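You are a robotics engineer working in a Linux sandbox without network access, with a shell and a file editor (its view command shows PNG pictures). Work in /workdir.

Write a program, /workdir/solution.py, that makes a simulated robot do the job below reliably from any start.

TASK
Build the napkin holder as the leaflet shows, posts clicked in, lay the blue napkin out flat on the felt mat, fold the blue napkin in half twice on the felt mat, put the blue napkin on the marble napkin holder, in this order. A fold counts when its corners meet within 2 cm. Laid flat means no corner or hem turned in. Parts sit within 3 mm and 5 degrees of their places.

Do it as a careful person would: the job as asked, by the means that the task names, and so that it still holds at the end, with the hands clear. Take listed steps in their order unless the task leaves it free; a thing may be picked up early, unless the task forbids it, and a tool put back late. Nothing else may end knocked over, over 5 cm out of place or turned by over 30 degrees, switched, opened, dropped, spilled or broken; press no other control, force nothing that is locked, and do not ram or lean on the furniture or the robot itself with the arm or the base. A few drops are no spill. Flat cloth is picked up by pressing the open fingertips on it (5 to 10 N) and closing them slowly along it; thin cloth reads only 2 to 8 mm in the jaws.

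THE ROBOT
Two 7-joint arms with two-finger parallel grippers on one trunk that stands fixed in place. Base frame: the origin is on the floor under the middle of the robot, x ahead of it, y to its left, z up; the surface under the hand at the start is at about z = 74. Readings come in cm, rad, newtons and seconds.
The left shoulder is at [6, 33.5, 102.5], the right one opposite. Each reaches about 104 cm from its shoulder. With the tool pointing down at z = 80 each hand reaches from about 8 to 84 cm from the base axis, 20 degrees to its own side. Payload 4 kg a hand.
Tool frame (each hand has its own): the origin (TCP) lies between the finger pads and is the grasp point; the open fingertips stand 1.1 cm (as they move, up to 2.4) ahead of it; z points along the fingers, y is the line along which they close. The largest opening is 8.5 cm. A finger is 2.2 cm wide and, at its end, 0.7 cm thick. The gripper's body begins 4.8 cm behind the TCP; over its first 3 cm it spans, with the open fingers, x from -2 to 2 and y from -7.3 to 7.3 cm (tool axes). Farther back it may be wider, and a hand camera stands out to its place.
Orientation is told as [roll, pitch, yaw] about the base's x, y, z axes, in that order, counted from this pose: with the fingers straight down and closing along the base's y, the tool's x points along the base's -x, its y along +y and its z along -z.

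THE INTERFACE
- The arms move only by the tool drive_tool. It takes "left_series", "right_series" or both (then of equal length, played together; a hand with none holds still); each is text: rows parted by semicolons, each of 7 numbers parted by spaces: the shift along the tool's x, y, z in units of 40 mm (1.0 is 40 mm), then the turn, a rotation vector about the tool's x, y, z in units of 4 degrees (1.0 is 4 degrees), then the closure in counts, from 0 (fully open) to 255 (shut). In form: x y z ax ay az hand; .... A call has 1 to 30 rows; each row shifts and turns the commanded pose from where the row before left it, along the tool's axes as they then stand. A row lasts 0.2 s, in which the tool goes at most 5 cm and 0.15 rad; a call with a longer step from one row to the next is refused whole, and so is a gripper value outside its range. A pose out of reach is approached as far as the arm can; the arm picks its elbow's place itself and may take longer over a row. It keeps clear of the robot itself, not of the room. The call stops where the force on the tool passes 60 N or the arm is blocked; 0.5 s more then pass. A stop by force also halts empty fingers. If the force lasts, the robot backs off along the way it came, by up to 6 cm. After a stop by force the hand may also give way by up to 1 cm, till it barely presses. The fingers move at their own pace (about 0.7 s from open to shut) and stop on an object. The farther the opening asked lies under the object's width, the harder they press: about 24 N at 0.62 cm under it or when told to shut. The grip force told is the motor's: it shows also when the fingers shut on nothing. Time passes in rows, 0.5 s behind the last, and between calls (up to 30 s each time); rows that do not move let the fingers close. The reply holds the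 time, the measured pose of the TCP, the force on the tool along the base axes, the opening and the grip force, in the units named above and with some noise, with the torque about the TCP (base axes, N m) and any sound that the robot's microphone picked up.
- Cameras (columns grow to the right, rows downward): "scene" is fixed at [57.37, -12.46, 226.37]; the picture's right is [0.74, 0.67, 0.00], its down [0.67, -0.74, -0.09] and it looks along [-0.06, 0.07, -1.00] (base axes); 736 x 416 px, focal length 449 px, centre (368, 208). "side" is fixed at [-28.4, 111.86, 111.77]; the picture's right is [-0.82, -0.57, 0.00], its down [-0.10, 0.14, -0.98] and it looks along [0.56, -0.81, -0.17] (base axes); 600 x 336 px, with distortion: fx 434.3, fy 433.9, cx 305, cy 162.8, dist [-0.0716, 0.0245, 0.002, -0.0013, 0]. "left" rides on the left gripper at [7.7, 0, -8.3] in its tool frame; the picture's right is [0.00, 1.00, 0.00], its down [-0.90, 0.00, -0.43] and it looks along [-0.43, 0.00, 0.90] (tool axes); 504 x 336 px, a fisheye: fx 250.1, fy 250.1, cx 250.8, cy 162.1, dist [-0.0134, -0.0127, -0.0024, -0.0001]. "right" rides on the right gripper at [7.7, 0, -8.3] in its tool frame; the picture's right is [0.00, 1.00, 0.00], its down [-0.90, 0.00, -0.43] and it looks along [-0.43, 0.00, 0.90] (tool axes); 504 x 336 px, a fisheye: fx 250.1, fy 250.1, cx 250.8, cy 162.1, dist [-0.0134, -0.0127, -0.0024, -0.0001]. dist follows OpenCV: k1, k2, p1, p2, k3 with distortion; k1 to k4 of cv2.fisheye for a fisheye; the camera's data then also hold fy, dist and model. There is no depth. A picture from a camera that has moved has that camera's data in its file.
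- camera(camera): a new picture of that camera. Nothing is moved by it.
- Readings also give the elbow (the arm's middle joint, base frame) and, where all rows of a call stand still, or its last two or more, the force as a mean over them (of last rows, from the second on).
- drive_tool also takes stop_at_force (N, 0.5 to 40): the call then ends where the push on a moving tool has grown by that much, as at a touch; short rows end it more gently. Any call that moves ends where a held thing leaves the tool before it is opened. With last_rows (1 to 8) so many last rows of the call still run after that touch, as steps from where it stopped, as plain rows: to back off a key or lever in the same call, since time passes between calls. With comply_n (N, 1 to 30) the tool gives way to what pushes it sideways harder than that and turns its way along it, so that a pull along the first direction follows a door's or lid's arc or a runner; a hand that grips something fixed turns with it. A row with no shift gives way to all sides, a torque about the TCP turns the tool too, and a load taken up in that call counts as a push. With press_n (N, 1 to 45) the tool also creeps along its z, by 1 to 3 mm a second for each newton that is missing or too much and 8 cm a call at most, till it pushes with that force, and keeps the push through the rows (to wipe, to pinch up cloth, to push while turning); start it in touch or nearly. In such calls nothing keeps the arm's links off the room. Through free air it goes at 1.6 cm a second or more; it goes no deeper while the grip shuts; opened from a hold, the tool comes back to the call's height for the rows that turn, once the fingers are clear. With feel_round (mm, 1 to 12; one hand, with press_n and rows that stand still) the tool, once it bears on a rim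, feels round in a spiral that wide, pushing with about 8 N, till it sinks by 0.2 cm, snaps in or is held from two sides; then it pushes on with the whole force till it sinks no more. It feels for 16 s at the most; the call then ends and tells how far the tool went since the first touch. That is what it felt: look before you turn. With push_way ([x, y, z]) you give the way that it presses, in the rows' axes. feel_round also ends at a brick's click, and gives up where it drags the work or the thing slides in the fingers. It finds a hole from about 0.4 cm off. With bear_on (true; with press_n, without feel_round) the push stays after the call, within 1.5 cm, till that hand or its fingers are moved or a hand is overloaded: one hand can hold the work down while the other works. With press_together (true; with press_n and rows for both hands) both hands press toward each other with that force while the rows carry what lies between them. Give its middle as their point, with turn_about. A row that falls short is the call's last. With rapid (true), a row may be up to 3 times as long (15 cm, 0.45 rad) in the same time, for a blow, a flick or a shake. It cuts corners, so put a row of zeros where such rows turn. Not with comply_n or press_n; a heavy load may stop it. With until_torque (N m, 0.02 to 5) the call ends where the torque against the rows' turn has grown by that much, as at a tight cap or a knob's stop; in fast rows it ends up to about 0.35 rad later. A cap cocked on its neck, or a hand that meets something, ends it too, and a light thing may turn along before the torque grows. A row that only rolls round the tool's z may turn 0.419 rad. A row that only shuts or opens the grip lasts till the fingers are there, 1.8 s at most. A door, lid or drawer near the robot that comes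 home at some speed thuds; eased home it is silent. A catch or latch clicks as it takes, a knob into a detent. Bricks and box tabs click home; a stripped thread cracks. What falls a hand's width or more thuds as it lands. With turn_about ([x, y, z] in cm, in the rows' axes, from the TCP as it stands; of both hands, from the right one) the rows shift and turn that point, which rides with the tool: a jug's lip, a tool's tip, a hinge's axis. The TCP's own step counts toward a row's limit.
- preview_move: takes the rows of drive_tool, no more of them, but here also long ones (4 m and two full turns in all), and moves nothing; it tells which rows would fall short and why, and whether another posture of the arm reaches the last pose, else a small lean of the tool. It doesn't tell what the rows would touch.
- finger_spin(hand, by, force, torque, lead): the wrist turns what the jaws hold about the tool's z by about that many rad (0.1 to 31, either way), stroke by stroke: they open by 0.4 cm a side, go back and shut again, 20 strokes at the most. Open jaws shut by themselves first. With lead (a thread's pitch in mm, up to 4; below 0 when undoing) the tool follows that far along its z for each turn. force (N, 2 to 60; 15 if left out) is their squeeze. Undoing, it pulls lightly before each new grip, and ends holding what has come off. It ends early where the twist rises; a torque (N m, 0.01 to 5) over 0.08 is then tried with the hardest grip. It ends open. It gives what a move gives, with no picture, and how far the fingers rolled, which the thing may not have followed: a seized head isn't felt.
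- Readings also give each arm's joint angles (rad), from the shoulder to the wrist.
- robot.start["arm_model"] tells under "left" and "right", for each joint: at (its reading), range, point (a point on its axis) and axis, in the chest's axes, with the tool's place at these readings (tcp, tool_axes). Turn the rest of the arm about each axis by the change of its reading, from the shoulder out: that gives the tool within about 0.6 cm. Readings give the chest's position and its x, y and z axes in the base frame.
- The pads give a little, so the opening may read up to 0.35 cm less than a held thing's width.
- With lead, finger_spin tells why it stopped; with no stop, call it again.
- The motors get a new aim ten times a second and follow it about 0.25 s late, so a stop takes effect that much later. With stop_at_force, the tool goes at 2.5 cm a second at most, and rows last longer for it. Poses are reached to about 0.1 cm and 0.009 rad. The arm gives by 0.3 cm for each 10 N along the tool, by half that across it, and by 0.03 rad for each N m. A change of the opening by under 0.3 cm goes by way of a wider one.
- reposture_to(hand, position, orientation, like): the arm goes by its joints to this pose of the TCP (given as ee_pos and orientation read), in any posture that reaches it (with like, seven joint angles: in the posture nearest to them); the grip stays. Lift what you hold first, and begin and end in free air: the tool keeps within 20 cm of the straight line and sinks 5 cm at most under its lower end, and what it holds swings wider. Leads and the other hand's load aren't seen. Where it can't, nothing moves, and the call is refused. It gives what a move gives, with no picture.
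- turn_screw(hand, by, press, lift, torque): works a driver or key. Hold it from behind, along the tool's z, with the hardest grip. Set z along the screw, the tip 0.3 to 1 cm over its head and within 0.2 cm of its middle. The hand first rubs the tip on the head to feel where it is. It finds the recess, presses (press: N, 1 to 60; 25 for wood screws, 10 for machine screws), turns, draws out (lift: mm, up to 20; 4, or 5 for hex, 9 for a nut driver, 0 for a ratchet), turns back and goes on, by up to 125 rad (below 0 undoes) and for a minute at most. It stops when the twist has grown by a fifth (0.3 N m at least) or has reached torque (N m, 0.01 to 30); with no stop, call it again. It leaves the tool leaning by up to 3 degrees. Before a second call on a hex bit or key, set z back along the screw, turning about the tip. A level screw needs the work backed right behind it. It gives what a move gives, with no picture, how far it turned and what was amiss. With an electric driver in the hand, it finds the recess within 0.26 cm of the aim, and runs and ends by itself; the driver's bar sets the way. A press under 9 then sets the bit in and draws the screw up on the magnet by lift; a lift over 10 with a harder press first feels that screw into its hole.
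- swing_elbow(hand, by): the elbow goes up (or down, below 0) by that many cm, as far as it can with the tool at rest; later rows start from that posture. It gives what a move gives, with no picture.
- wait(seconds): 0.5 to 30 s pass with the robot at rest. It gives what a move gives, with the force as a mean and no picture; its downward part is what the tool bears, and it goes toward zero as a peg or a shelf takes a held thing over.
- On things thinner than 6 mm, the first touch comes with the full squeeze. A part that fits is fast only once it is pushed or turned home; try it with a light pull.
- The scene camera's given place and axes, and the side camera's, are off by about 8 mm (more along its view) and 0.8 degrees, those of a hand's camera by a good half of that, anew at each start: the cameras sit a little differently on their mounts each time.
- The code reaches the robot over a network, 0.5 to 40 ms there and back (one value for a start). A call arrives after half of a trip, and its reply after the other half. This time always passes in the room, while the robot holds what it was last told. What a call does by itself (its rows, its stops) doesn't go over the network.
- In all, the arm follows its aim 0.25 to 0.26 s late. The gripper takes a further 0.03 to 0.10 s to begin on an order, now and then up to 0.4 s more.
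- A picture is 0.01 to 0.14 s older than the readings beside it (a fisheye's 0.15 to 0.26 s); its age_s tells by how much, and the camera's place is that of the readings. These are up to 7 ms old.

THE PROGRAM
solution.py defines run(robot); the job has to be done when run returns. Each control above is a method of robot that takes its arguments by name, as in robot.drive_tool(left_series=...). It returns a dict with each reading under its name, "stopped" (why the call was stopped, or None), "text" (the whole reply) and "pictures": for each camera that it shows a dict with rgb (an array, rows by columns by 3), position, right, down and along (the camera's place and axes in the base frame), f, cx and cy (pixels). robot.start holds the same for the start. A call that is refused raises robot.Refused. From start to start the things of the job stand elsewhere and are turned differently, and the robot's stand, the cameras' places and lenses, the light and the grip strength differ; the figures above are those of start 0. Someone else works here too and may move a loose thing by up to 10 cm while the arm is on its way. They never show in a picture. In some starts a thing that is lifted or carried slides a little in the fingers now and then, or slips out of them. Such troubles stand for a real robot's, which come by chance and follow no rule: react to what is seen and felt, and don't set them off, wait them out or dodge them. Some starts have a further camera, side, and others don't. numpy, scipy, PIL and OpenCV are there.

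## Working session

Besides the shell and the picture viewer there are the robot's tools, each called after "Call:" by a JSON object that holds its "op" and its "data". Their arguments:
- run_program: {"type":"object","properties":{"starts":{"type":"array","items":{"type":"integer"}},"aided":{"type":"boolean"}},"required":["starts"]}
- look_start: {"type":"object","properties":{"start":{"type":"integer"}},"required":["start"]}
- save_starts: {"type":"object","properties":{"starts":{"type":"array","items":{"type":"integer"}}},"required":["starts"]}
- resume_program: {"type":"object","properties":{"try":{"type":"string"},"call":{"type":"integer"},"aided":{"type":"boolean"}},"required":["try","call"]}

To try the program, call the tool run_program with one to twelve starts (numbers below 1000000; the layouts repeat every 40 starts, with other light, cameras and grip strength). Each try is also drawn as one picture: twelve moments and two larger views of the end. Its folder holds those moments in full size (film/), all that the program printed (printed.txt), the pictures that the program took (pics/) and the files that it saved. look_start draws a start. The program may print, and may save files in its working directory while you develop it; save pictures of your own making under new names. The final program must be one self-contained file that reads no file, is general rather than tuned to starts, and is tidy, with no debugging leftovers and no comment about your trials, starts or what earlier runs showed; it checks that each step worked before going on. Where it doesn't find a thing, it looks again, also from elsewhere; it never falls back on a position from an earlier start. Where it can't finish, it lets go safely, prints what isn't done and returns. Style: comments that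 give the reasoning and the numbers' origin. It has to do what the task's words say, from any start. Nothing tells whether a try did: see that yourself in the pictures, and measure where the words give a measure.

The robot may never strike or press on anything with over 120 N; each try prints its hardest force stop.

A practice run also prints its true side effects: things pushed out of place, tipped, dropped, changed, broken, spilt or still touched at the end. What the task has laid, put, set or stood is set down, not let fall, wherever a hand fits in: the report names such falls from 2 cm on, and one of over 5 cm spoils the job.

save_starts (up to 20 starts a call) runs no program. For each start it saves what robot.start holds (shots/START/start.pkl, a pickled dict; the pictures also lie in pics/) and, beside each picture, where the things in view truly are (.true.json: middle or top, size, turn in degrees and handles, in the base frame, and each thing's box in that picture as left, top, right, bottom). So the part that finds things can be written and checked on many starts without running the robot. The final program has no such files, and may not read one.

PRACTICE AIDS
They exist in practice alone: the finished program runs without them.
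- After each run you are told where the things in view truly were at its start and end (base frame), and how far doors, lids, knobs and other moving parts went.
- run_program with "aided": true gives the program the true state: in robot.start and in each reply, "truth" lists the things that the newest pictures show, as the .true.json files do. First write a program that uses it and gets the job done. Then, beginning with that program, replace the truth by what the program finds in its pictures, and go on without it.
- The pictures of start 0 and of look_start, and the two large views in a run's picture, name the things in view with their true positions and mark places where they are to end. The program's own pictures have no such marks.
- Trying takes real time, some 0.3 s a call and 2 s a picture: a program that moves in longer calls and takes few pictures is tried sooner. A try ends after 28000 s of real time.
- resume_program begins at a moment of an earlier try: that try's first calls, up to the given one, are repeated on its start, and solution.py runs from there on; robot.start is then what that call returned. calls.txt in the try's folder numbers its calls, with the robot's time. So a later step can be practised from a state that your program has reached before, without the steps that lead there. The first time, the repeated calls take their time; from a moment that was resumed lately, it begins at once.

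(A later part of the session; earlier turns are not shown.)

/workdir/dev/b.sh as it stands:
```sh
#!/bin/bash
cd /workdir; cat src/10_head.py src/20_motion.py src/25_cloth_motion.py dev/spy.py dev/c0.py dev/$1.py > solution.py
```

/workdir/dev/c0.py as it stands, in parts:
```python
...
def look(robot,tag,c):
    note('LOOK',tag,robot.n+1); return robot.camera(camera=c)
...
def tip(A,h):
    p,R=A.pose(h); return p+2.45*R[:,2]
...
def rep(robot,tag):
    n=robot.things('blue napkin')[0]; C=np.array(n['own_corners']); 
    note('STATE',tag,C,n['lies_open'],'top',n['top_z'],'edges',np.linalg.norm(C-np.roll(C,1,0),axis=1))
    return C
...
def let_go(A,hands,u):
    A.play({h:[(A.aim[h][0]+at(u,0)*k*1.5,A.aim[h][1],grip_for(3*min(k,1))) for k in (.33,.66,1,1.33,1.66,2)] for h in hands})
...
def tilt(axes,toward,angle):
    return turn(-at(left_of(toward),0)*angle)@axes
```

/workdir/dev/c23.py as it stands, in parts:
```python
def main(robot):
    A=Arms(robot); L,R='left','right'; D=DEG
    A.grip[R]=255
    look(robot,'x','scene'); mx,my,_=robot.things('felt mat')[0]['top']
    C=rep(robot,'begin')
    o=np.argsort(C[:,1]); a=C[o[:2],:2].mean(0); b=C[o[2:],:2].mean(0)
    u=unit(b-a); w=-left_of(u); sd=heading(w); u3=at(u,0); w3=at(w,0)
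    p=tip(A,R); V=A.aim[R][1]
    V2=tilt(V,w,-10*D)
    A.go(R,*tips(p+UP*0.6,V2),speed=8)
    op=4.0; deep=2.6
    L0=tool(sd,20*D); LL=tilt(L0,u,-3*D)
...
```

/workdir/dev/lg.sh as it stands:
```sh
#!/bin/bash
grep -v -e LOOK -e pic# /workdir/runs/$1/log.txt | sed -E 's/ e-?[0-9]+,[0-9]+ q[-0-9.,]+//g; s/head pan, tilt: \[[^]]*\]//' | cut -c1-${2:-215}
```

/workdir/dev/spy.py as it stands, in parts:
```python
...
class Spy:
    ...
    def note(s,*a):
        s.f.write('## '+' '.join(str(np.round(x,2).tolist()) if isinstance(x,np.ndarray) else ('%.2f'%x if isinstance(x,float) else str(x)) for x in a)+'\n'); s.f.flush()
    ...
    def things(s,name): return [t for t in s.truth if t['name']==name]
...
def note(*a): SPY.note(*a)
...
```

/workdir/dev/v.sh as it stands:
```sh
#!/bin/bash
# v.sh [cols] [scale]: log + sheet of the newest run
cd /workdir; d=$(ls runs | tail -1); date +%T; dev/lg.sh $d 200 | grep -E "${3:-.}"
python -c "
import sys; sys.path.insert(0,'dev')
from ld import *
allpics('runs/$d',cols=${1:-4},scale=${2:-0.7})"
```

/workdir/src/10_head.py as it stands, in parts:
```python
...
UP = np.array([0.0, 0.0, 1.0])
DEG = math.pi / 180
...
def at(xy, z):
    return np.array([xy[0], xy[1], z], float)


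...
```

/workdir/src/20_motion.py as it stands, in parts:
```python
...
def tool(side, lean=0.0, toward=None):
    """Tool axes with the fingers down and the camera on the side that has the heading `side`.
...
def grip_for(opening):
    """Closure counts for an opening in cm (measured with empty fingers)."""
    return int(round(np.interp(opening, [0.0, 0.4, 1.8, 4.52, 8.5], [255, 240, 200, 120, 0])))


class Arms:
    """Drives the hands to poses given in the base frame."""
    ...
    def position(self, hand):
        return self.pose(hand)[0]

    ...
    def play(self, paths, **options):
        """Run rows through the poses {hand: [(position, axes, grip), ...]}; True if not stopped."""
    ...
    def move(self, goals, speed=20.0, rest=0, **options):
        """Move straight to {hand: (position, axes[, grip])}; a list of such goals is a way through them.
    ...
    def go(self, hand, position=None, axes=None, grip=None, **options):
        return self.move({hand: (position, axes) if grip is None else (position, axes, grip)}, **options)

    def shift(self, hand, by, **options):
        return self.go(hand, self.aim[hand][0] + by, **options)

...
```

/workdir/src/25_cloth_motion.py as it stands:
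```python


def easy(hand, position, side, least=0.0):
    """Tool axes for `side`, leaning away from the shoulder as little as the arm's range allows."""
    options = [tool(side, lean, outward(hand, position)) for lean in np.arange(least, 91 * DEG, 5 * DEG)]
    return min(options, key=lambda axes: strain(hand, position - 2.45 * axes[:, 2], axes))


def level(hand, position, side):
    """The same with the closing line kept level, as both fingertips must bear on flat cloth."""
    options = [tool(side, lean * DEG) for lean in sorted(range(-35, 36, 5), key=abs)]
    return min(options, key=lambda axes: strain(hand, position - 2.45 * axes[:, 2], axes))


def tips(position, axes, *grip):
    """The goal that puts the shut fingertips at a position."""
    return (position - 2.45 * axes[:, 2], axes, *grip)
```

```bash
cd /workdir; dev/v.sh 4 0.75 'STATE|drive|Trace|Error|AT|## \['
```

```text
00:37:47
## STATE begin [[44.9, 15.3, 74.9], [44.8, -21.1, 74.9], [44.7, -21.2, 74.6], [44.7, 15.5, 74.6]] 0.49 top 76.60 edges [0.41, 36.4, 0.33, 36.7]
2 305.2 (7) drive  | R [61.85, -19.6, 78.19] [-9.9, 0.0, -90.0] F[0.3, -0.2, -0.3] o0.20/30 
3 306.9 (13) drive  | L [45.6, -20.38, 84.22] [3.2, 19.9, -178.5] F[0.1, 0.2, -0.9] o4.03/0 
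4 308.2 (17) drive  | L [45.65, -20.3, 78.11] [3.4, 20.0, -178.6] F[-0.7, 0.7, -0.7] o4.03/0 
5 309.5 (21) drive {'stop_at_force': 2} | L [45.63, -20.34, 77.26] [3.4, 20.0, -178.5] F[-0.5, -1.1, 1.0] o4.03/0 stopped in row 4 (left hand): FORCE
6 310.8 (25) drive {'press_n': 5, 'bear_on': True} | L [45.71, -20.39, 77.23] [3.4, 20.0, -178.5] F[-0.7, 0.6, 4.7] o4.09/0 
7 314.1 (37) drive  | R [58.17, -13.59, 85.11] [-1.9, -5.9, -162.0] F[-3.4, -0.5, -1.7] o0.20/30 
## STATE s [[44.9, 15.2, 75.0], [46.1, -20.8, 75.9], [45.7, -21.1, 75.0], [44.7, 15.5, 74.6]] 0.45 top 84.20 edges [0.54, 36.03, 1.03, 36.62]
## [1.4, 0.6, 6.1] [-3.4, -0.5, -1.7]
10 315.7 (47) drive  | R [57.13, -10.43, 84.26] [0.0, -5.0, 179.8] F[-2.6, -1.3, -0.8] o0.20/30 
## STATE s [[44.9, 15.2, 75.0], [46.3, -20.4, 76.4], [45.9, -20.9, 75.3], [44.7, 15.5, 74.6]] 0.42 top 83.30 edges [0.54, 35.66, 1.27, 36.43]
## [1.1, 1.6, 5.8] [-2.6, -1.3, -0.8]
13 318.1 (57) drive  | L [46.05, -18.39, 77.33] [3.4, 20.2, -179.1] F[1.9, 0.4, 3.4] o0.16/30 
## STATE shut [[44.2, 14.5, 74.9], [46.0, -18.4, 76.9], [45.5, -18.5, 75.8], [44.6, 15.4, 74.6]] 0.42 top 83.30 edges [1.03, 33.01, 1.21, 33.93]
16 321.3 (70) drive  | L [45.61, -2.94, 86.66] [0.1, 20.3, 179.7] F[6.1, -0.4, -0.2] o0.16/29 | R [61.41, -2.83, 87.64] [1.4, -3.5, 153.1] F[-5.3, 0.4, -0.4] o0.20/30 
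## STATE mid [[44.1, 14.0, 74.9], [45.6, -2.9, 86.2], [45.0, -3.0, 85.1], [44.4, 14.9, 74.6]] 0.31 top 86.70 edges [0.99, 20.39, 1.26, 20.76]
19 325.4 (90) drive  | L [45.6, 12.54, 77.77] [0.4, 20.5, 179.5] F[1.2, -2.3, 5.4] o0.16/29 | R [61.45, 13.79, 78.11] [-0.1, -0.1, 90.1] F[-0.2, 0.1, 0.8] o0.20/29 
## STATE down2 [[44.3, 15.3, 75.0], [45.5, 12.6, 77.3], [45.0, 12.5, 76.2], [44.4, 14.9, 74.6]] 0.26 top 77.60 edges [0.57, 3.74, 1.21, 2.95]
## DOWN AT 21
22 327.6 (99) drive  | L [45.49, 16.98, 77.33] [0.1, 20.3, 179.6] F[1.0, 0.3, -0.4] o3.04/0 
23 329.2 (103) drive  | R [62.78, 13.78, 78.16] [-0.6, -0.3, 89.9] F[0.0, 0.6, -0.1] o2.99/0 right hand out of reach, approached as far as the arm can: row 4 (row 4: joint 4 at its end (1 is at the sh
24 332.8 (107) drive  | L [45.56, 16.96, 83.15] [0.1, 20.3, 179.6] F[0.2, 0.4, -0.3] o3.04/0 | R [62.57, 13.63, 82.13] [-0.8, -0.7, 89.9] F[-0.2, -0.7, 0.5] o2.99/0 right hand out of reach, approached
27 334.9 (110) drive  | L [35.24, 39.95, 100.28] [0.0, 0.1, 179.9] F[0.0, 0.2, 0.1] o3.04/0 
28 338.7 (112) drive  | R [42.78, 4.13, 90.07] [0.1, 20.1, -179.9] F[0.4, 0.0, -1.0] o8.51/0 
## STATE f2 [[44.3, 15.4, 74.7], [45.9, 15.8, 75.0], [45.5, 14.9, 74.9], [44.4, 14.9, 74.6]] 0.26 top 76.00 edges [0.52, 1.68, 0.99, 1.14]
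## F2 AT 29
```

View /workdir/tmp/a.png

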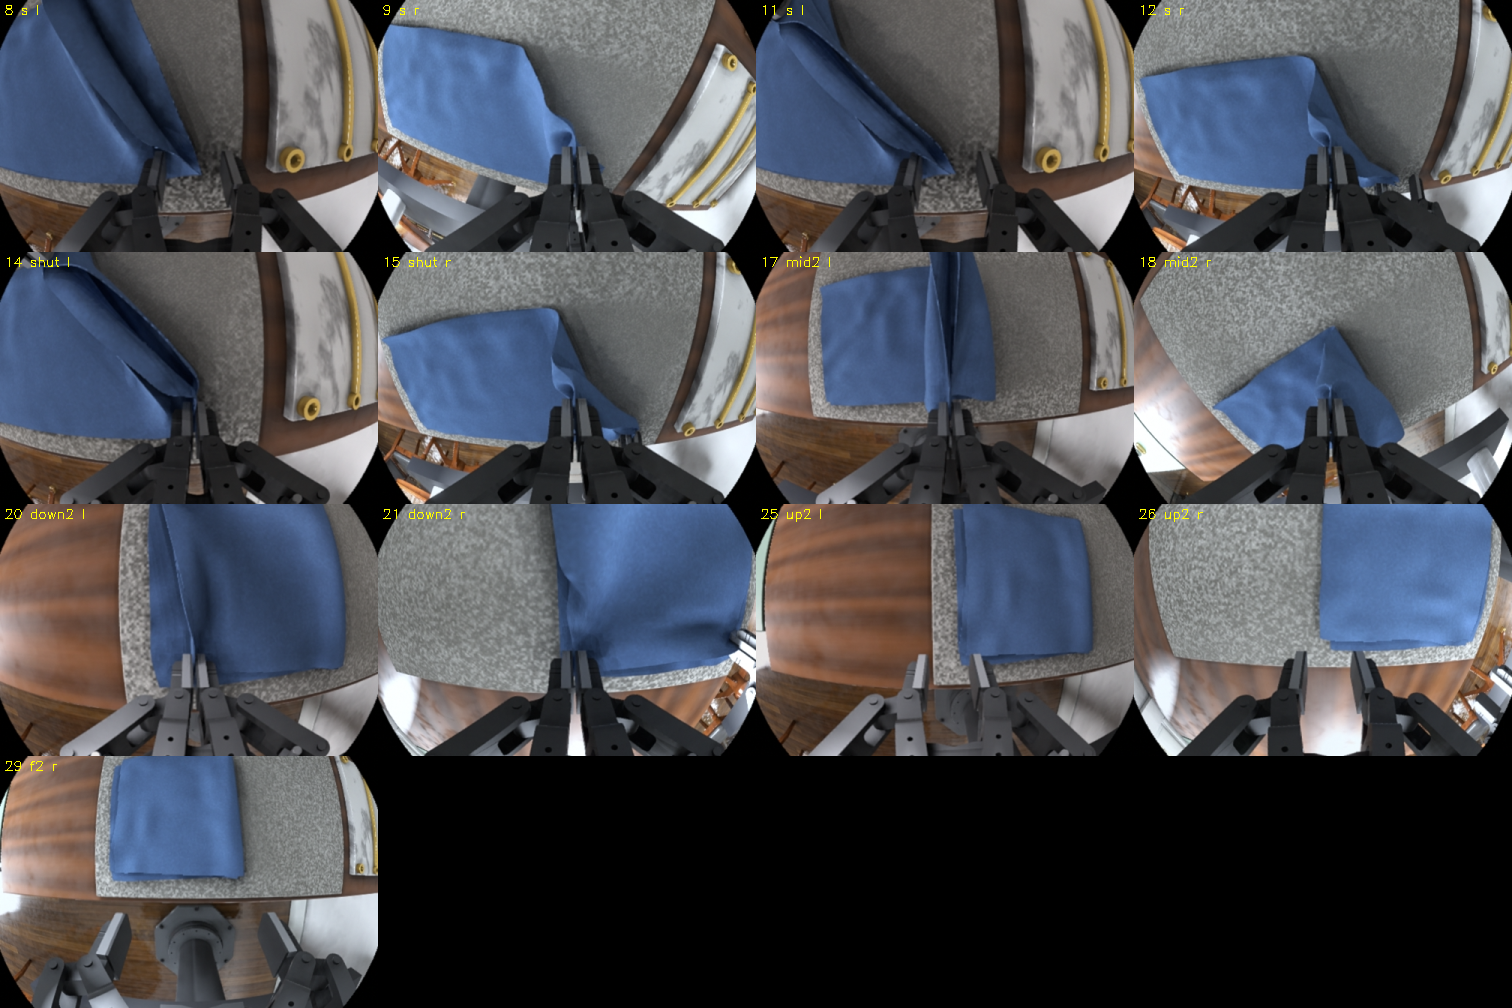

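```bash
cd /workdir; cat > dev/c24.py <<'EOF'
def main(robot):
    A=Arms(robot); L,R='left','right'; D=DEG
    look(robot,'x','scene'); mx,my,_=robot.things('felt mat')[0]['top']
    C=rep(robot,'begin')
    u=np.array([0,1.]); u3=at(u,0); S=np.array([53.5,-2.6])
    a,gap=3.8,0.8; op=a+gap
    ax=tilt(tool(0),u,2*D)
    c=S+u*(a-op/2)
    A.go(R,*tips(at(c,80),ax,grip_for(op)),rest=2); look(robot,'above',R)
    A.go(R,*tips(at(c,75.6),ax),speed=10); A.go(R,*tips(at(c,73.6),ax),speed=3,stop_at_force=3)
    A.go(R,rest=2,press_n=5); look(robot,'down',R)
    k0=0
    for ks in (np.linspace(0,.6,7)[1:],np.r_[np.linspace(.6,1,5)[1:],1,1]):
        A.play({R:[(A.aim[R][0]+u3*(k-k0)*op/2*0.95,A.aim[R][1],grip_for(op*(1-k))) for k in ks]},press_n=5); k0=ks[-1]
        look(robot,'k%.1f'%k0,R); rep(robot,'k')
    A.go(R,A.position(R)+UP*0.3,rest=2); p=tip(A,R)
    A.go(L,*tips(at((35,15),86),tool(-20*D,55*D)))
    A.move([{R:tips(p+u3*s+UP*z,tool(0))} for s,z in ((1,4),(5,12),(8,20))],speed=10,rest=4)
    look(robot,'up',R); look(robot,'up',L); rep(robot,'up')
    A.go(L,[35,40,100],tool(0))
    A.move([{R:tips(p+u3*s+UP*z,tool(0))} for s,z in ((4,18),(2,14),(-3,8),(-10,3),(-16,0.5))],speed=10,rest=2)
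    look(robot,'down',R); rep(robot,'down')
    let_go(A,[R],-u); A.shift(R,UP*6,rest=2)
    A.go(R,[mx-20,my-7,90],tool(0,20*D),0,rest=2); look(robot,'end',R)
    C=rep(robot,'end')
EOF
dev/b.sh c24
```

```text
(no output)
```

Call:
{"op": "resume_program", "data": {"try": "036_start1", "call": 239, "aided": true}}

```text
start 1: the program ran to its end; ended at 367 s after 23 calls; force stops 0; side effects: none; picture: runs/037_start1/film.png
truly, at the start (base frame, cm): brass rail middle [63.0, -22.7, 75.0], turned -171.0 degrees; brass rail middle [56.7, -2.1, 75.0], turned -150.0 degrees; brass post middle [78.1, -34.2, 78.3], turned 89.0 degrees; brass post middle [78.0, -39.7, 78.3], turned 89.0 degrees; brass post middle [77.9, -45.2, 78.3], turned 89.0 degrees; brass post middle [77.9, -50.7, 78.3], turned 89.0 degrees; blue napkin middle [71.1, 32.0, 75.9], its own corners [[64.8, 30.7, 74.3], [72.5, 20.6, 74.2], [68.6, 38.1, 77.1], [67.8, 43.5, 74.1]], 19% lying open; felt mat top [62.8, -3.0, 74.5], turned -90.0 degrees; marble napkin holder top [58.5, -40.0, 75.5], turned -90.0 degrees; napkin holder middle [58.5, -40.0, 75.4], turned -90.0 degrees; post block middle [78.0, -42.4, 74.8], turned -1.0 degrees; napkin holder leaflet middle [92.9, -33.1, 87.3], turned -93.0 degrees
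truly, at the end (base frame, cm): brass rail middle [58.4, -44.1, 76.1], turned 180.0 degrees; brass rail middle [58.4, -35.9, 76.1], turned -180.0 degrees; brass post middle [78.1, -34.2, 78.3], turned 89.0 degrees; brass post middle [78.0, -39.7, 78.3], turned 89.0 degrees; brass post middle [77.9, -45.2, 78.3], turned 89.0 degrees; brass post middle [77.9, -50.7, 78.3], turned 89.0 degrees; blue napkin middle [53.5, -8.7, 75.3], its own corners [[43.9, -0.1, 75.1], [46.5, 0.2, 76.1], [46.6, -1.6, 76.6], [48.2, -3.5, 74.6]], 24% lying open; felt mat top [62.8, -3.0, 74.5], turned -90.0 degrees; marble napkin holder top [58.5, -40.0, 75.5], turned -90.0 degrees; napkin holder middle [58.5, -40.0, 75.4], turned -90.0 degrees
```

```bash
cd /workdir; dev/v.sh 4 0.75 'STATE|drive|Trace|Error|AT|## \['
```

```text
00:42:58
## STATE begin [[44.3, 15.4, 74.7], [45.9, 15.8, 75.0], [45.5, 14.9, 74.9], [44.4, 14.9, 74.6]] 0.26 top 76.00 edges [0.52, 1.68, 0.99, 1.14]
2 340.5 (2) drive  | R [53.35, -1.25, 82.35] [-2.1, -0.1, 179.9] F[-1.3, -0.3, -0.5] o4.53/0 
4 341.6 (4) drive  | R [53.37, -1.32, 78.05] [-2.1, -0.1, 179.9] F[-0.1, -0.1, 0.7] o4.53/0 
5 343.1 (8) drive {'stop_at_force': 3} | R [53.54, -1.24, 76.81] [-2.1, -0.1, 179.9] F[0.0, -0.5, 2.1] o4.53/0 stopped in row 4 (right hand): FORCE
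6 344.2 (12) drive {'press_n': 5} | R [53.53, -1.25, 76.77] [-2.3, 0.0, 180.0] F[-0.7, -0.8, 4.7] o4.57/1 
8 345.9 (21) drive {'press_n': 5} | R [53.58, -0.04, 77.08] [-2.3, -0.2, -179.9] F[-0.9, -1.2, 5.8] o1.70/1 
## STATE k [[44.3, 15.3, 74.7], [45.8, 15.7, 75.0], [45.5, 14.7, 74.9], [44.4, 14.9, 74.6]] 0.25 top 76.80 edges [0.42, 1.58, 1.05, 1.16]
10 348.2 (36) drive {'press_n': 5} | R [53.57, 0.84, 77.13] [-2.1, 0.0, 179.8] F[0.5, -2.4, 4.9] o0.28/30 
## STATE k [[44.3, 15.3, 74.7], [45.8, 15.7, 75.0], [45.4, 14.6, 74.9], [44.4, 14.9, 74.6]] 0.24 top 77.00 edges [0.42, 1.58, 1.17, 1.09]
12 349.4 (42) drive  | R [53.52, 0.86, 77.36] [-2.1, -0.1, 179.8] F[0.5, 0.2, 0.9] o0.28/30 
13 351.6 (53) drive  | L [34.11, 27.77, 93.89] [5.2, 26.9, 171.4] F[-0.2, 0.1, -0.1] o3.01/0 left hand out of reach, approached as far as the arm can: row 5 (row 5: joint 4 at its end (1 is at the sho
14 355.5 (78) drive  | R [53.46, 9.06, 97.17] [0.0, -0.1, -179.7] F[0.2, -0.6, 0.2] o0.28/30 
## STATE up [[43.9, 9.0, 79.0], [46.2, 10.0, 79.0], [46.6, 10.8, 80.6], [47.5, 4.7, 78.0]] 0.08 top 96.90 edges [5.7, 2.51, 1.83, 6.69]
17 357.0 (85) drive  | L [35.11, 40.11, 99.99] [0.0, 0.2, 179.7] F[0.3, -0.2, 0.5] o3.01/0 
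18 361.8 (109) drive  | R [53.48, -15.02, 77.84] [0.0, -0.1, -179.7] F[-0.8, 0.3, 0.3] o0.28/29 
## STATE down [[43.9, 0.0, 75.2], [46.6, 0.8, 75.8], [46.6, -0.9, 76.5], [48.3, -3.3, 74.6]] 0.23 top 78.00 edges [5.53, 2.88, 1.84, 3.5]
20 363.5 (119) drive  | R [53.45, -17.97, 77.84] [-0.1, -0.1, -179.7] F[-0.3, -0.6, 0.8] o3.01/0 
21 364.8 (122) drive  | R [53.52, -18.09, 83.71] [0.0, -0.1, -179.7] F[0.0, -0.2, 0.4] o3.01/0 
22 366.6 (123) drive  | R [42.78, -10.03, 89.99] [-0.3, 19.9, -180.0] F[0.6, -0.1, -0.7] o8.51/0 
## STATE end [[43.9, -0.1, 75.1], [46.5, 0.2, 76.1], [46.6, -1.6, 76.6], [48.2, -3.5, 74.6]] 0.24 top 77.70 edges [5.5, 2.8, 1.87, 3.19]
```

View /workdir/tmp/a.png

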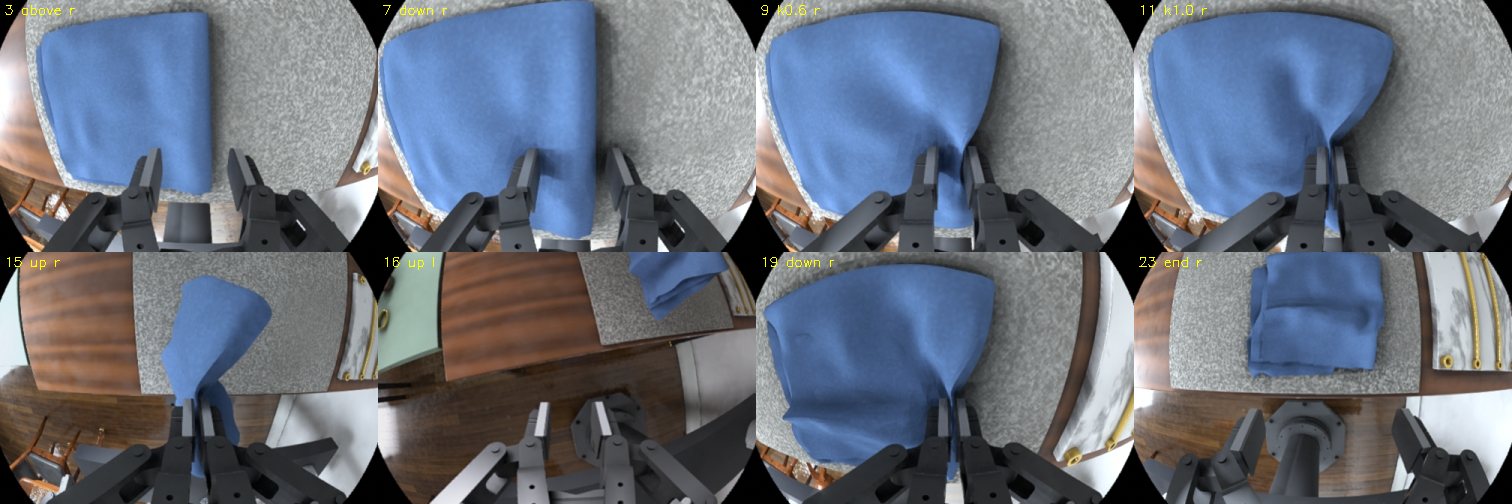

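```bash
cd /workdir; cat > dev/c24.py <<'EOF'
def main(robot):
    A=Arms(robot); L,R='left','right'; D=DEG
    look(robot,'x','scene'); mx,my,_=robot.things('felt mat')[0]['top']
    C=rep(robot,'begin')
    u=np.array([0,1.]); u3=at(u,0); S=np.array([53.0,-2.6])
    a,gap=2.8,0.8; op=a+gap
    ax=tilt(tool(0),u,3*D)
    c=S+u*(a-op/2)
    A.go(R,*tips(at(c,80),ax,grip_for(op)),rest=2)
    A.go(R,*tips(at(c,75.6),ax),speed=10); A.go(R,*tips(at(c,73.6),ax),speed=3,stop_at_force=3)
    ks=np.r_[0,0,np.linspace(0,1,9)[1:],1]
    A.play({R:[(A.aim[R][0]+u3*k*op/2*0.95,A.aim[R][1],grip_for(op*(1-k))) for k in ks]},press_n=5)
    A.go(R,A.position(R)+UP*0.3,rest=2); p=tip(A,R); look(robot,'held',R); rep(robot,'held')
    for s,z in ((-5,1),(-10,1),(-17,1)):
        A.go(R,*tips(p+u3*s+UP*z,tool(0)),speed=6,rest=2); look(robot,'s%d'%s,R); rep(robot,'s')
    note('AT',robot.n)
    A.shift(R,-UP*0.7)
    let_go(A,[R],-u); A.shift(R,UP*6,rest=2)
    A.go(R,[mx-20,my-7,90],tool(0,20*D),0,rest=2); look(robot,'end',R)
    C=rep(robot,'end')
EOF
dev/b.sh c24
```

```text
(no output)
```

Call:
{"op": "resume_program", "data": {"try": "036_start1", "call": 239, "aided": true}}

```text
start 1: the program ran to its end; ended at 359 s after 18 calls; force stops 0; side effects: none; picture: runs/038_start1/film.png
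truly, at the start (base frame, cm): brass rail middle [63.0, -22.7, 75.0], turned -171.0 degrees; brass rail middle [56.7, -2.1, 75.0], turned -150.0 degrees; brass post middle [78.1, -34.2, 78.3], turned 89.0 degrees; brass post middle [78.0, -39.7, 78.3], turned 89.0 degrees; brass post middle [77.9, -45.2, 78.3], turned 89.0 degrees; brass post middle [77.9, -50.7, 78.3], turned 89.0 degrees; blue napkin middle [71.1, 32.0, 75.9], its own corners [[64.8, 30.7, 74.3], [72.5, 20.6, 74.2], [68.6, 38.1, 77.1], [67.8, 43.5, 74.1]], 19% lying open; felt mat top [62.8, -3.0, 74.5], turned -90.0 degrees; marble napkin holder top [58.5, -40.0, 75.5], turned -90.0 degrees; napkin holder middle [58.5, -40.0, 75.4], turned -90.0 degrees; post block middle [78.0, -42.4, 74.8], turned -1.0 degrees; napkin holder leaflet middle [92.9, -33.1, 87.3], turned -93.0 degrees
truly, at the end (base frame, cm): brass rail middle [58.4, -44.1, 76.1], turned 180.0 degrees; brass rail middle [58.4, -35.9, 76.1], turned -180.0 degrees; brass post middle [78.1, -34.2, 78.3], turned 89.0 degrees; brass post middle [78.0, -39.7, 78.3], turned 89.0 degrees; brass post middle [77.9, -45.2, 78.3], turned 89.0 degrees; brass post middle [77.9, -50.7, 78.3], turned 89.0 degrees; blue napkin middle [53.7, -10.3, 74.8], its own corners [[44.6, -0.6, 74.9], [45.8, -2.6, 75.0], [45.3, -3.9, 75.0], [44.8, -0.3, 74.6]], 27% lying open; felt mat top [62.8, -3.0, 74.5], turned -90.0 degrees; marble napkin holder top [58.5, -40.0, 75.5], turned -90.0 degrees; napkin holder middle [58.5, -40.0, 75.4], turned -90.0 degrees
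```

```bash
cd /workdir; dev/v.sh 3 0.9 'STATE|press|Trace|Error|AT|## \['
```

```text
00:45:43
## STATE begin [[44.3, 15.4, 74.7], [45.9, 15.8, 75.0], [45.5, 14.9, 74.9], [44.4, 14.9, 74.6]] 0.26 top 76.00 edges [0.52, 1.68, 0.99, 1.14]
5 345.7 (18) drive {'press_n': 5} | R [53.12, -0.36, 77.1] [-3.0, -0.2, 179.8] F[0.9, -2.5, 5.9] o0.53/4 
## STATE held [[44.3, 15.4, 74.7], [45.8, 15.7, 75.0], [45.4, 14.7, 74.9], [44.4, 15.0, 74.6]] 0.24 top 77.20 edges [0.42, 1.56, 1.08, 1.09]
## STATE s [[44.5, 12.3, 74.9], [46.3, 11.2, 74.9], [45.9, 10.3, 74.9], [44.5, 12.3, 74.6]] 0.26 top 78.60 edges [0.3, 2.11, 0.98, 2.46]
## STATE s [[44.6, 7.5, 74.9], [46.4, 6.4, 74.9], [46.0, 5.4, 74.9], [44.6, 7.5, 74.6]] 0.26 top 78.80 edges [0.3, 2.11, 1.08, 2.54]
## STATE s [[44.8, 0.1, 74.9], [46.6, -0.9, 74.9], [46.2, -1.9, 74.9], [44.8, 0.1, 74.6]] 0.26 top 78.80 edges [0.3, 2.06, 1.08, 2.46]
## AT 13
## STATE end [[44.6, -0.6, 74.9], [45.8, -2.6, 75.0], [45.3, -3.9, 75.0], [44.8, -0.3, 74.6]] 0.27 top 76.70 edges [0.47, 2.33, 1.39, 3.66]
```

View /workdir/tmp/a.png

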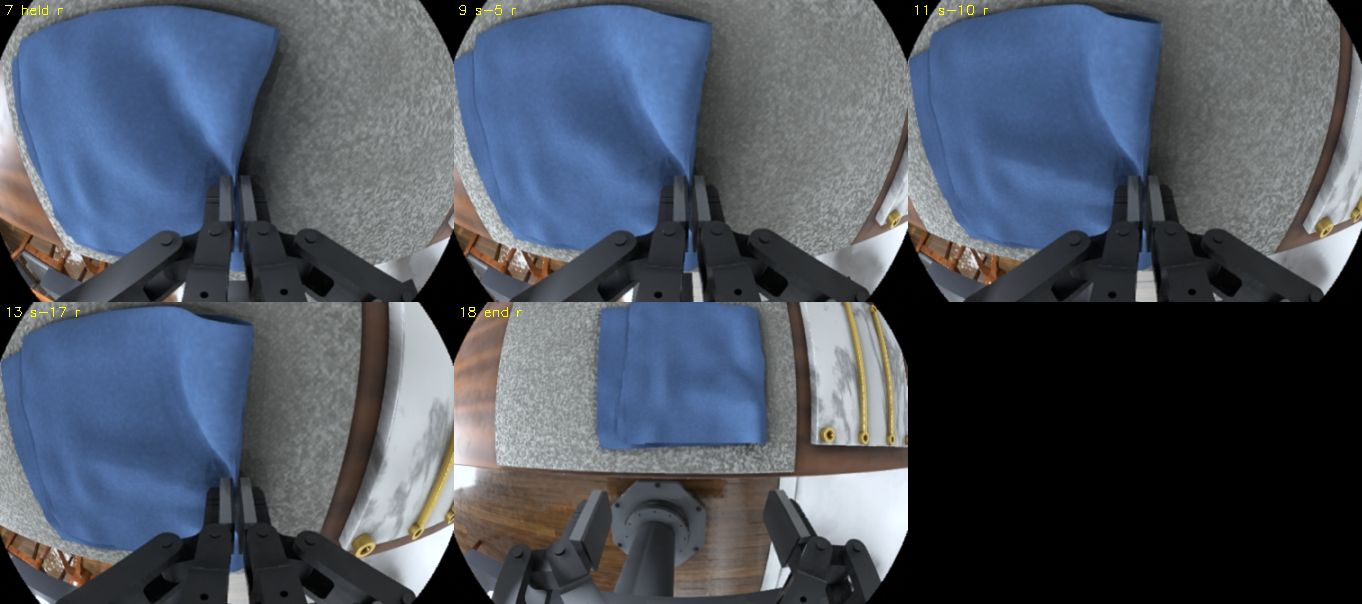

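```bash
cd /workdir; cat dev/e2.py; cat dev/c1.py; ls runs/007_start*/ | head -30
```

```text
def main(robot):
    A=Arms(robot); H='right'
    def look(tag,c=H):
        note('LOOK',tag,robot.n+1); return robot.camera(camera=c)
    def inhand(name,tag):
        p,R=A.pose(H)
        T=robot.things(name)
        if not T: note('INHAND',tag,'none'); return
        t=min(T,key=lambda t:norm(np.array(t['centre'])-p))
        note('INHAND',tag,np.array(t['centre'])-p,'tilt',t['tilt'],'yaw',t['yaw'],'o',A.opening(H))
    homes={'right':np.array([45,-14,106.]),'left':np.array([45,24,106.])}
    A.move({h:(homes[h],turn(UP*(outward(h,homes[h])-outward(h,A.position(h))))@A.pose(h)[1]) for h in HANDS})
    A.move({h:(homes[h],tool(0,20*DEG)) for h in HANDS})
    A.straighten('right',0.25); A.straighten('left',0.0)
    look('over');look('over','left');look('over','scene')
    hx,hy,_=robot.things('marble napkin holder')[0]['top']; mx,my,_=robot.things('felt mat')[0]['top']
    for side,z,lean in ((-60,96,0),(0,86,20),(70,86,0),(140,92,10)):
        S=tool(side*DEG,lean*DEG); cam=S@[7.7,0,-8.3]; al=S@[-.27,0,.96]
        hit=cam+al*((z+cam[2]-74.5)/-al[2])
        A.go(H,at(np.array([mx,my])-hit[:2],z),S); look('cal')
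    A.go(H,[hx,hy-3,100],tool(90*DEG)); look('holder')
    G=tool(125*DEG,-15*DEG)
    A.go(H,[hx+14,hy+2,96],tool(125*DEG,0),grip_for(8.5)); look('posts')
    A.go(H,[hx+17,hy-6,96],tool(90*DEG,0),grip_for(8.5)); look('posts')
    socks=[(-11.75,-11.75),(-11.75,11.75),(11.75,11.75),(11.75,-11.75)]
    for i,s in enumerate(socks):
        look('x','scene')
        T=robot.things('marble napkin holder')[0]; hx,hy,_=T['top']
        sd=60 if s[0]<0 else 125
        s=np.array(s)+(hx,hy)
        for _ in range(2):
            c=sorted([t['centre'] for t in robot.things('brass post') if t['centre'][2]<78.6 and t['tilt']<10],key=lambda c:-c[1])[0]
            A.go(H,at(c,88),G,grip_for(3.0)); look('post_hover')
        A.settle(H,at(c,85),G); look('post_near')
        A.go(H,at(c,78.8),G,speed=8); look('post_around')
        A.go(H,grip=255,rest=1); look('post_gripped'); inhand('brass post','gripped')
        A.shift(H,UP*10,speed=8); look('post_lifted'); inhand('brass post','lifted')
        S=tool(sd*DEG,-15*DEG)
        A.go(H,at(s,89),S); look('sock_hover'); inhand('brass post','hover')
        A.settle(H,at(s,85),S); look('sock_near'); inhand('brass post','near')
        A.go(H,at(s,79.3),S,speed=3,stop_at_force=6); look('inserted'); inhand('brass post','inserted')
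        if i%2: 
            A.shift(H,UP*0.4,speed=0.5,stop_at_force=3,rest=2); note('pulled')
        A.go(H,grip=grip_for(3.0),rest=1); A.shift(H,UP*10); look('post_done')
        t=min(robot.things('brass post'),key=lambda t:norm(np.array(t['centre'][:2])-s)); note('POST',np.array(t['centre'])-at(s,0),t['tilt'])
    A.go(H,[hx,hy-3,100],tool(90*DEG)); look('holder_posts')
    for side in (-1,1):
        A.go(H,[mx-8,my-8,102],tool(0,20*DEG),0); look('rails'); look('x','scene')
        for _ in range(2):
            r=sorted([t for t in robot.things('brass rail') if t['centre'][2]<76],key=lambda t:t['centre'][1])[0]
            a=wrap(r['yaw']*DEG,math.pi); c=np.array(r['centre'][:2])+way(a)*3.2
            A.go(H,at(c-way(a)*8,90),tool(a),grip_for(3.0)); look('rail_hover')
        A.go(H,at(c-way(a)*17,84),tool(a)); look('rail_back')
        A.go(H,at(c,84),tool(a)); look('rail_front')
        r=sorted([t for t in robot.things('brass rail') if t['centre'][2]<76],key=lambda t:norm(np.array(t['centre'][:2])-c))[0]
        a=wrap(r['yaw']*DEG,math.pi); c=np.array(r['centre'][:2])+way(a)*3.2
        A.settle(H,at(c,79),tool(a))
        A.go(H,at(c,77.15),speed=6); A.go(H,grip=255,rest=1); look('rail_gripped'); inhand('brass rail','gripped')
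        A.shift(H,UP*12,speed=10); look('rail_lifted'); inhand('brass rail','lifted')
        g=np.array([hx+3.2,hy+side*11.75])
        A.go(H,at(g,89),tool(0));look('rail_above'); inhand('brass rail','above'); A.settle(H,at(g,86.4),tool(0)); look('rail_near'); inhand('brass rail','near')
        A.shift(H,-UP*2.6,speed=2,stop_at_force=10); look('rail_on'); inhand('brass rail','on')
        A.go(H,grip=grip_for(3.0),rest=1); A.shift(H,UP*8); look('rail_done')
        t=min(robot.things('brass rail'),key=lambda t:norm(np.array(t['centre'][:2])-g)); note('RAIL',np.array(t['centre'])-[hx,hy+side*11.75,0],t['tilt'],t['yaw'])
    A.go(H,[hx,hy-3,100],tool(90*DEG),0); look('holder_done')
    A.go(H,homes[H],tool(0,20*DEG)); look('over2'); look('over2','left'); look('x','scene')
def main(robot):
    A=Arms(robot); setup(robot,A)
    look(robot,'x','scene')
    mx,my,_=robot.things('felt mat')[0]['top']; n=robot.things('blue napkin')[0]
    c=np.array(n['centre'][:2]); L,R='left','right'; D=DEG
    A.go(R,[40,-30,106])
    # heap
    S=tool(-90*D); A.go(L,at(c,88),S,grip_for(4.5)); look(robot,'heap',L)
    A.go(L,at(c,76),speed=4,stop_at_force=3)
    A.go(L,grip=255,rest=2); look(robot,'heap_gripped',L)
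    x=mx-6; sd=-60*D
    carry(A,[{L:(at(c,95),sd)},{L:(at((x,my+15),120),sd)},{L:(at((x,my-14),120),sd)}],speed=20,rest=3); look(robot,'hang1','scene')
    h=120-nap(robot)[:,2].min(); note('hang',h)
    carry(A,[{L:(at((x,my-14),74.5+h+1),sd)}]+[{L:(at((x,my-14+k*(h+6)),74.5+(h+1)*(1-k)+2*k),sd)} for k in (.25,.5,.75,1)])
    overview(robot,A,R,(x-6,my-10),'laid1',100); look(robot,'x','scene')
    P=tip(A,L); C=nap(robot); k=np.argmax(np.linalg.norm(C-P,axis=1)); a=C[k]
    d=norm((a-P)[:2]); u=unit((P-a)[:2]); note('d',d,k)
    pinch(A,{R:(at(a[:2]+u*1.8,74.5),heading(-u))}); look(robot,'pinchedA',R)
    d-=2.5
    def two(xx,z,d,yc=my+3): return {R:(at((xx,yc-d/2),z),-90*D),L:(at((xx,yc+d/2),z),-90*D if False else 0)}
    def two(xx,z,d,yc=my+3): return {R:(at((xx,yc-d/2),z),-90*D),L:(at((xx,yc+d/2),z),sd)}
    carry(A,[two(x,95,d-3),two(mx-17,112,d-3)],speed=20,rest=2)
    carry(A,[two(mx-17,112,d+6)],speed=2.5,stop_at_force=2.5); d=norm(tip(A,L)-tip(A,R)); note('stretched',d)
    d-=0.7
    look(robot,'hang2','scene'); look(robot,'hang2',R)
    h=112-nap(robot)[:,2].min(); note('hang',h)
    carry(A,[two(mx-17,74.5+h+1,d)]+[two(mx-17+k*(h+4),74.5+(h+1)*(1-k)+1*k,d) for k in (.25,.5,.75,1)])
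    A.go(L,grip=grip_for(4.5),rest=1); A.shift(L,UP*12)
    overview(robot,A,L,(mx-14,my+5),'laid2',104); look(robot,'x','scene')
    C=nap(robot); a=tip(A,R); j=np.argmin(C[:,0]); b=C[j]; d=norm((a-b)[:2]); note('d',d,k,j)
    u=unit((C.mean(0)-b)[:2]); e=unit((a-b)[:2]); nrm=left_of(e); nrm*=np.sign(nrm@u)
    sd=heading(-e); 
    pinch(A,{L:(at(b[:2]+(e+nrm)*1.5,74.5),wrap(sd,math.pi) )}); look(robot,'pinchedB',L)
    d-=2; s0=wrap(sd,math.pi); sd=90*D if wrap(heading(-e)-s0,2*math.pi)**2<0.1 else -90*D
    A.move({h:(A.aim[h][0]+UP*15,None) for h in HANDS})
    carry(A,[two(mx+10,114,d-3,my)],speed=15,rest=2)
    carry(A,[two(mx+10,114,d+6,my)],speed=2.5,stop_at_force=2.5); d=norm(tip(A,L)-tip(A,R)); note('stretched',d)
    d-=0.7
    look(robot,'hang3','scene'); look(robot,'hang3',R)
    h=114-nap(robot)[:,2].min(); note('hang',h)
    carry(A,[two(mx+21,74.5+h+1,d,my)]+[two(mx+21-k*(h+4),74.5+(h+1)*(1-k)+0.7*k,d,my) for k in (.25,.5,.75,1)])
    look(robot,'down3',R);look(robot,'down3',L)
    A.move({h:(None,None,grip_for(4.5)) for h in HANDS},rest=1); A.move({h:(A.aim[h][0]+UP*12,None) for h in HANDS})
    A.go(R,[40,-30,106],tool(0))
    overview(robot,A,L,(mx-10,my),'laid3',104); look(robot,'x','scene')
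    print(nap(robot).tolist(),robot.things('blue napkin')[0]['lies_open'])
runs/007_start0/:
calls.txt
film
film.png
log.txt
pics
pics.pkl
printed.txt
solution.py

runs/007_start1/:
calls.txt
film
film.png
log.txt
pics
pics.pkl
printed.txt
solution.py

runs/007_start11/:
calls.txt
film
film.png
log.txt
pics
pics.pkl
printed.txt
solution.py
```

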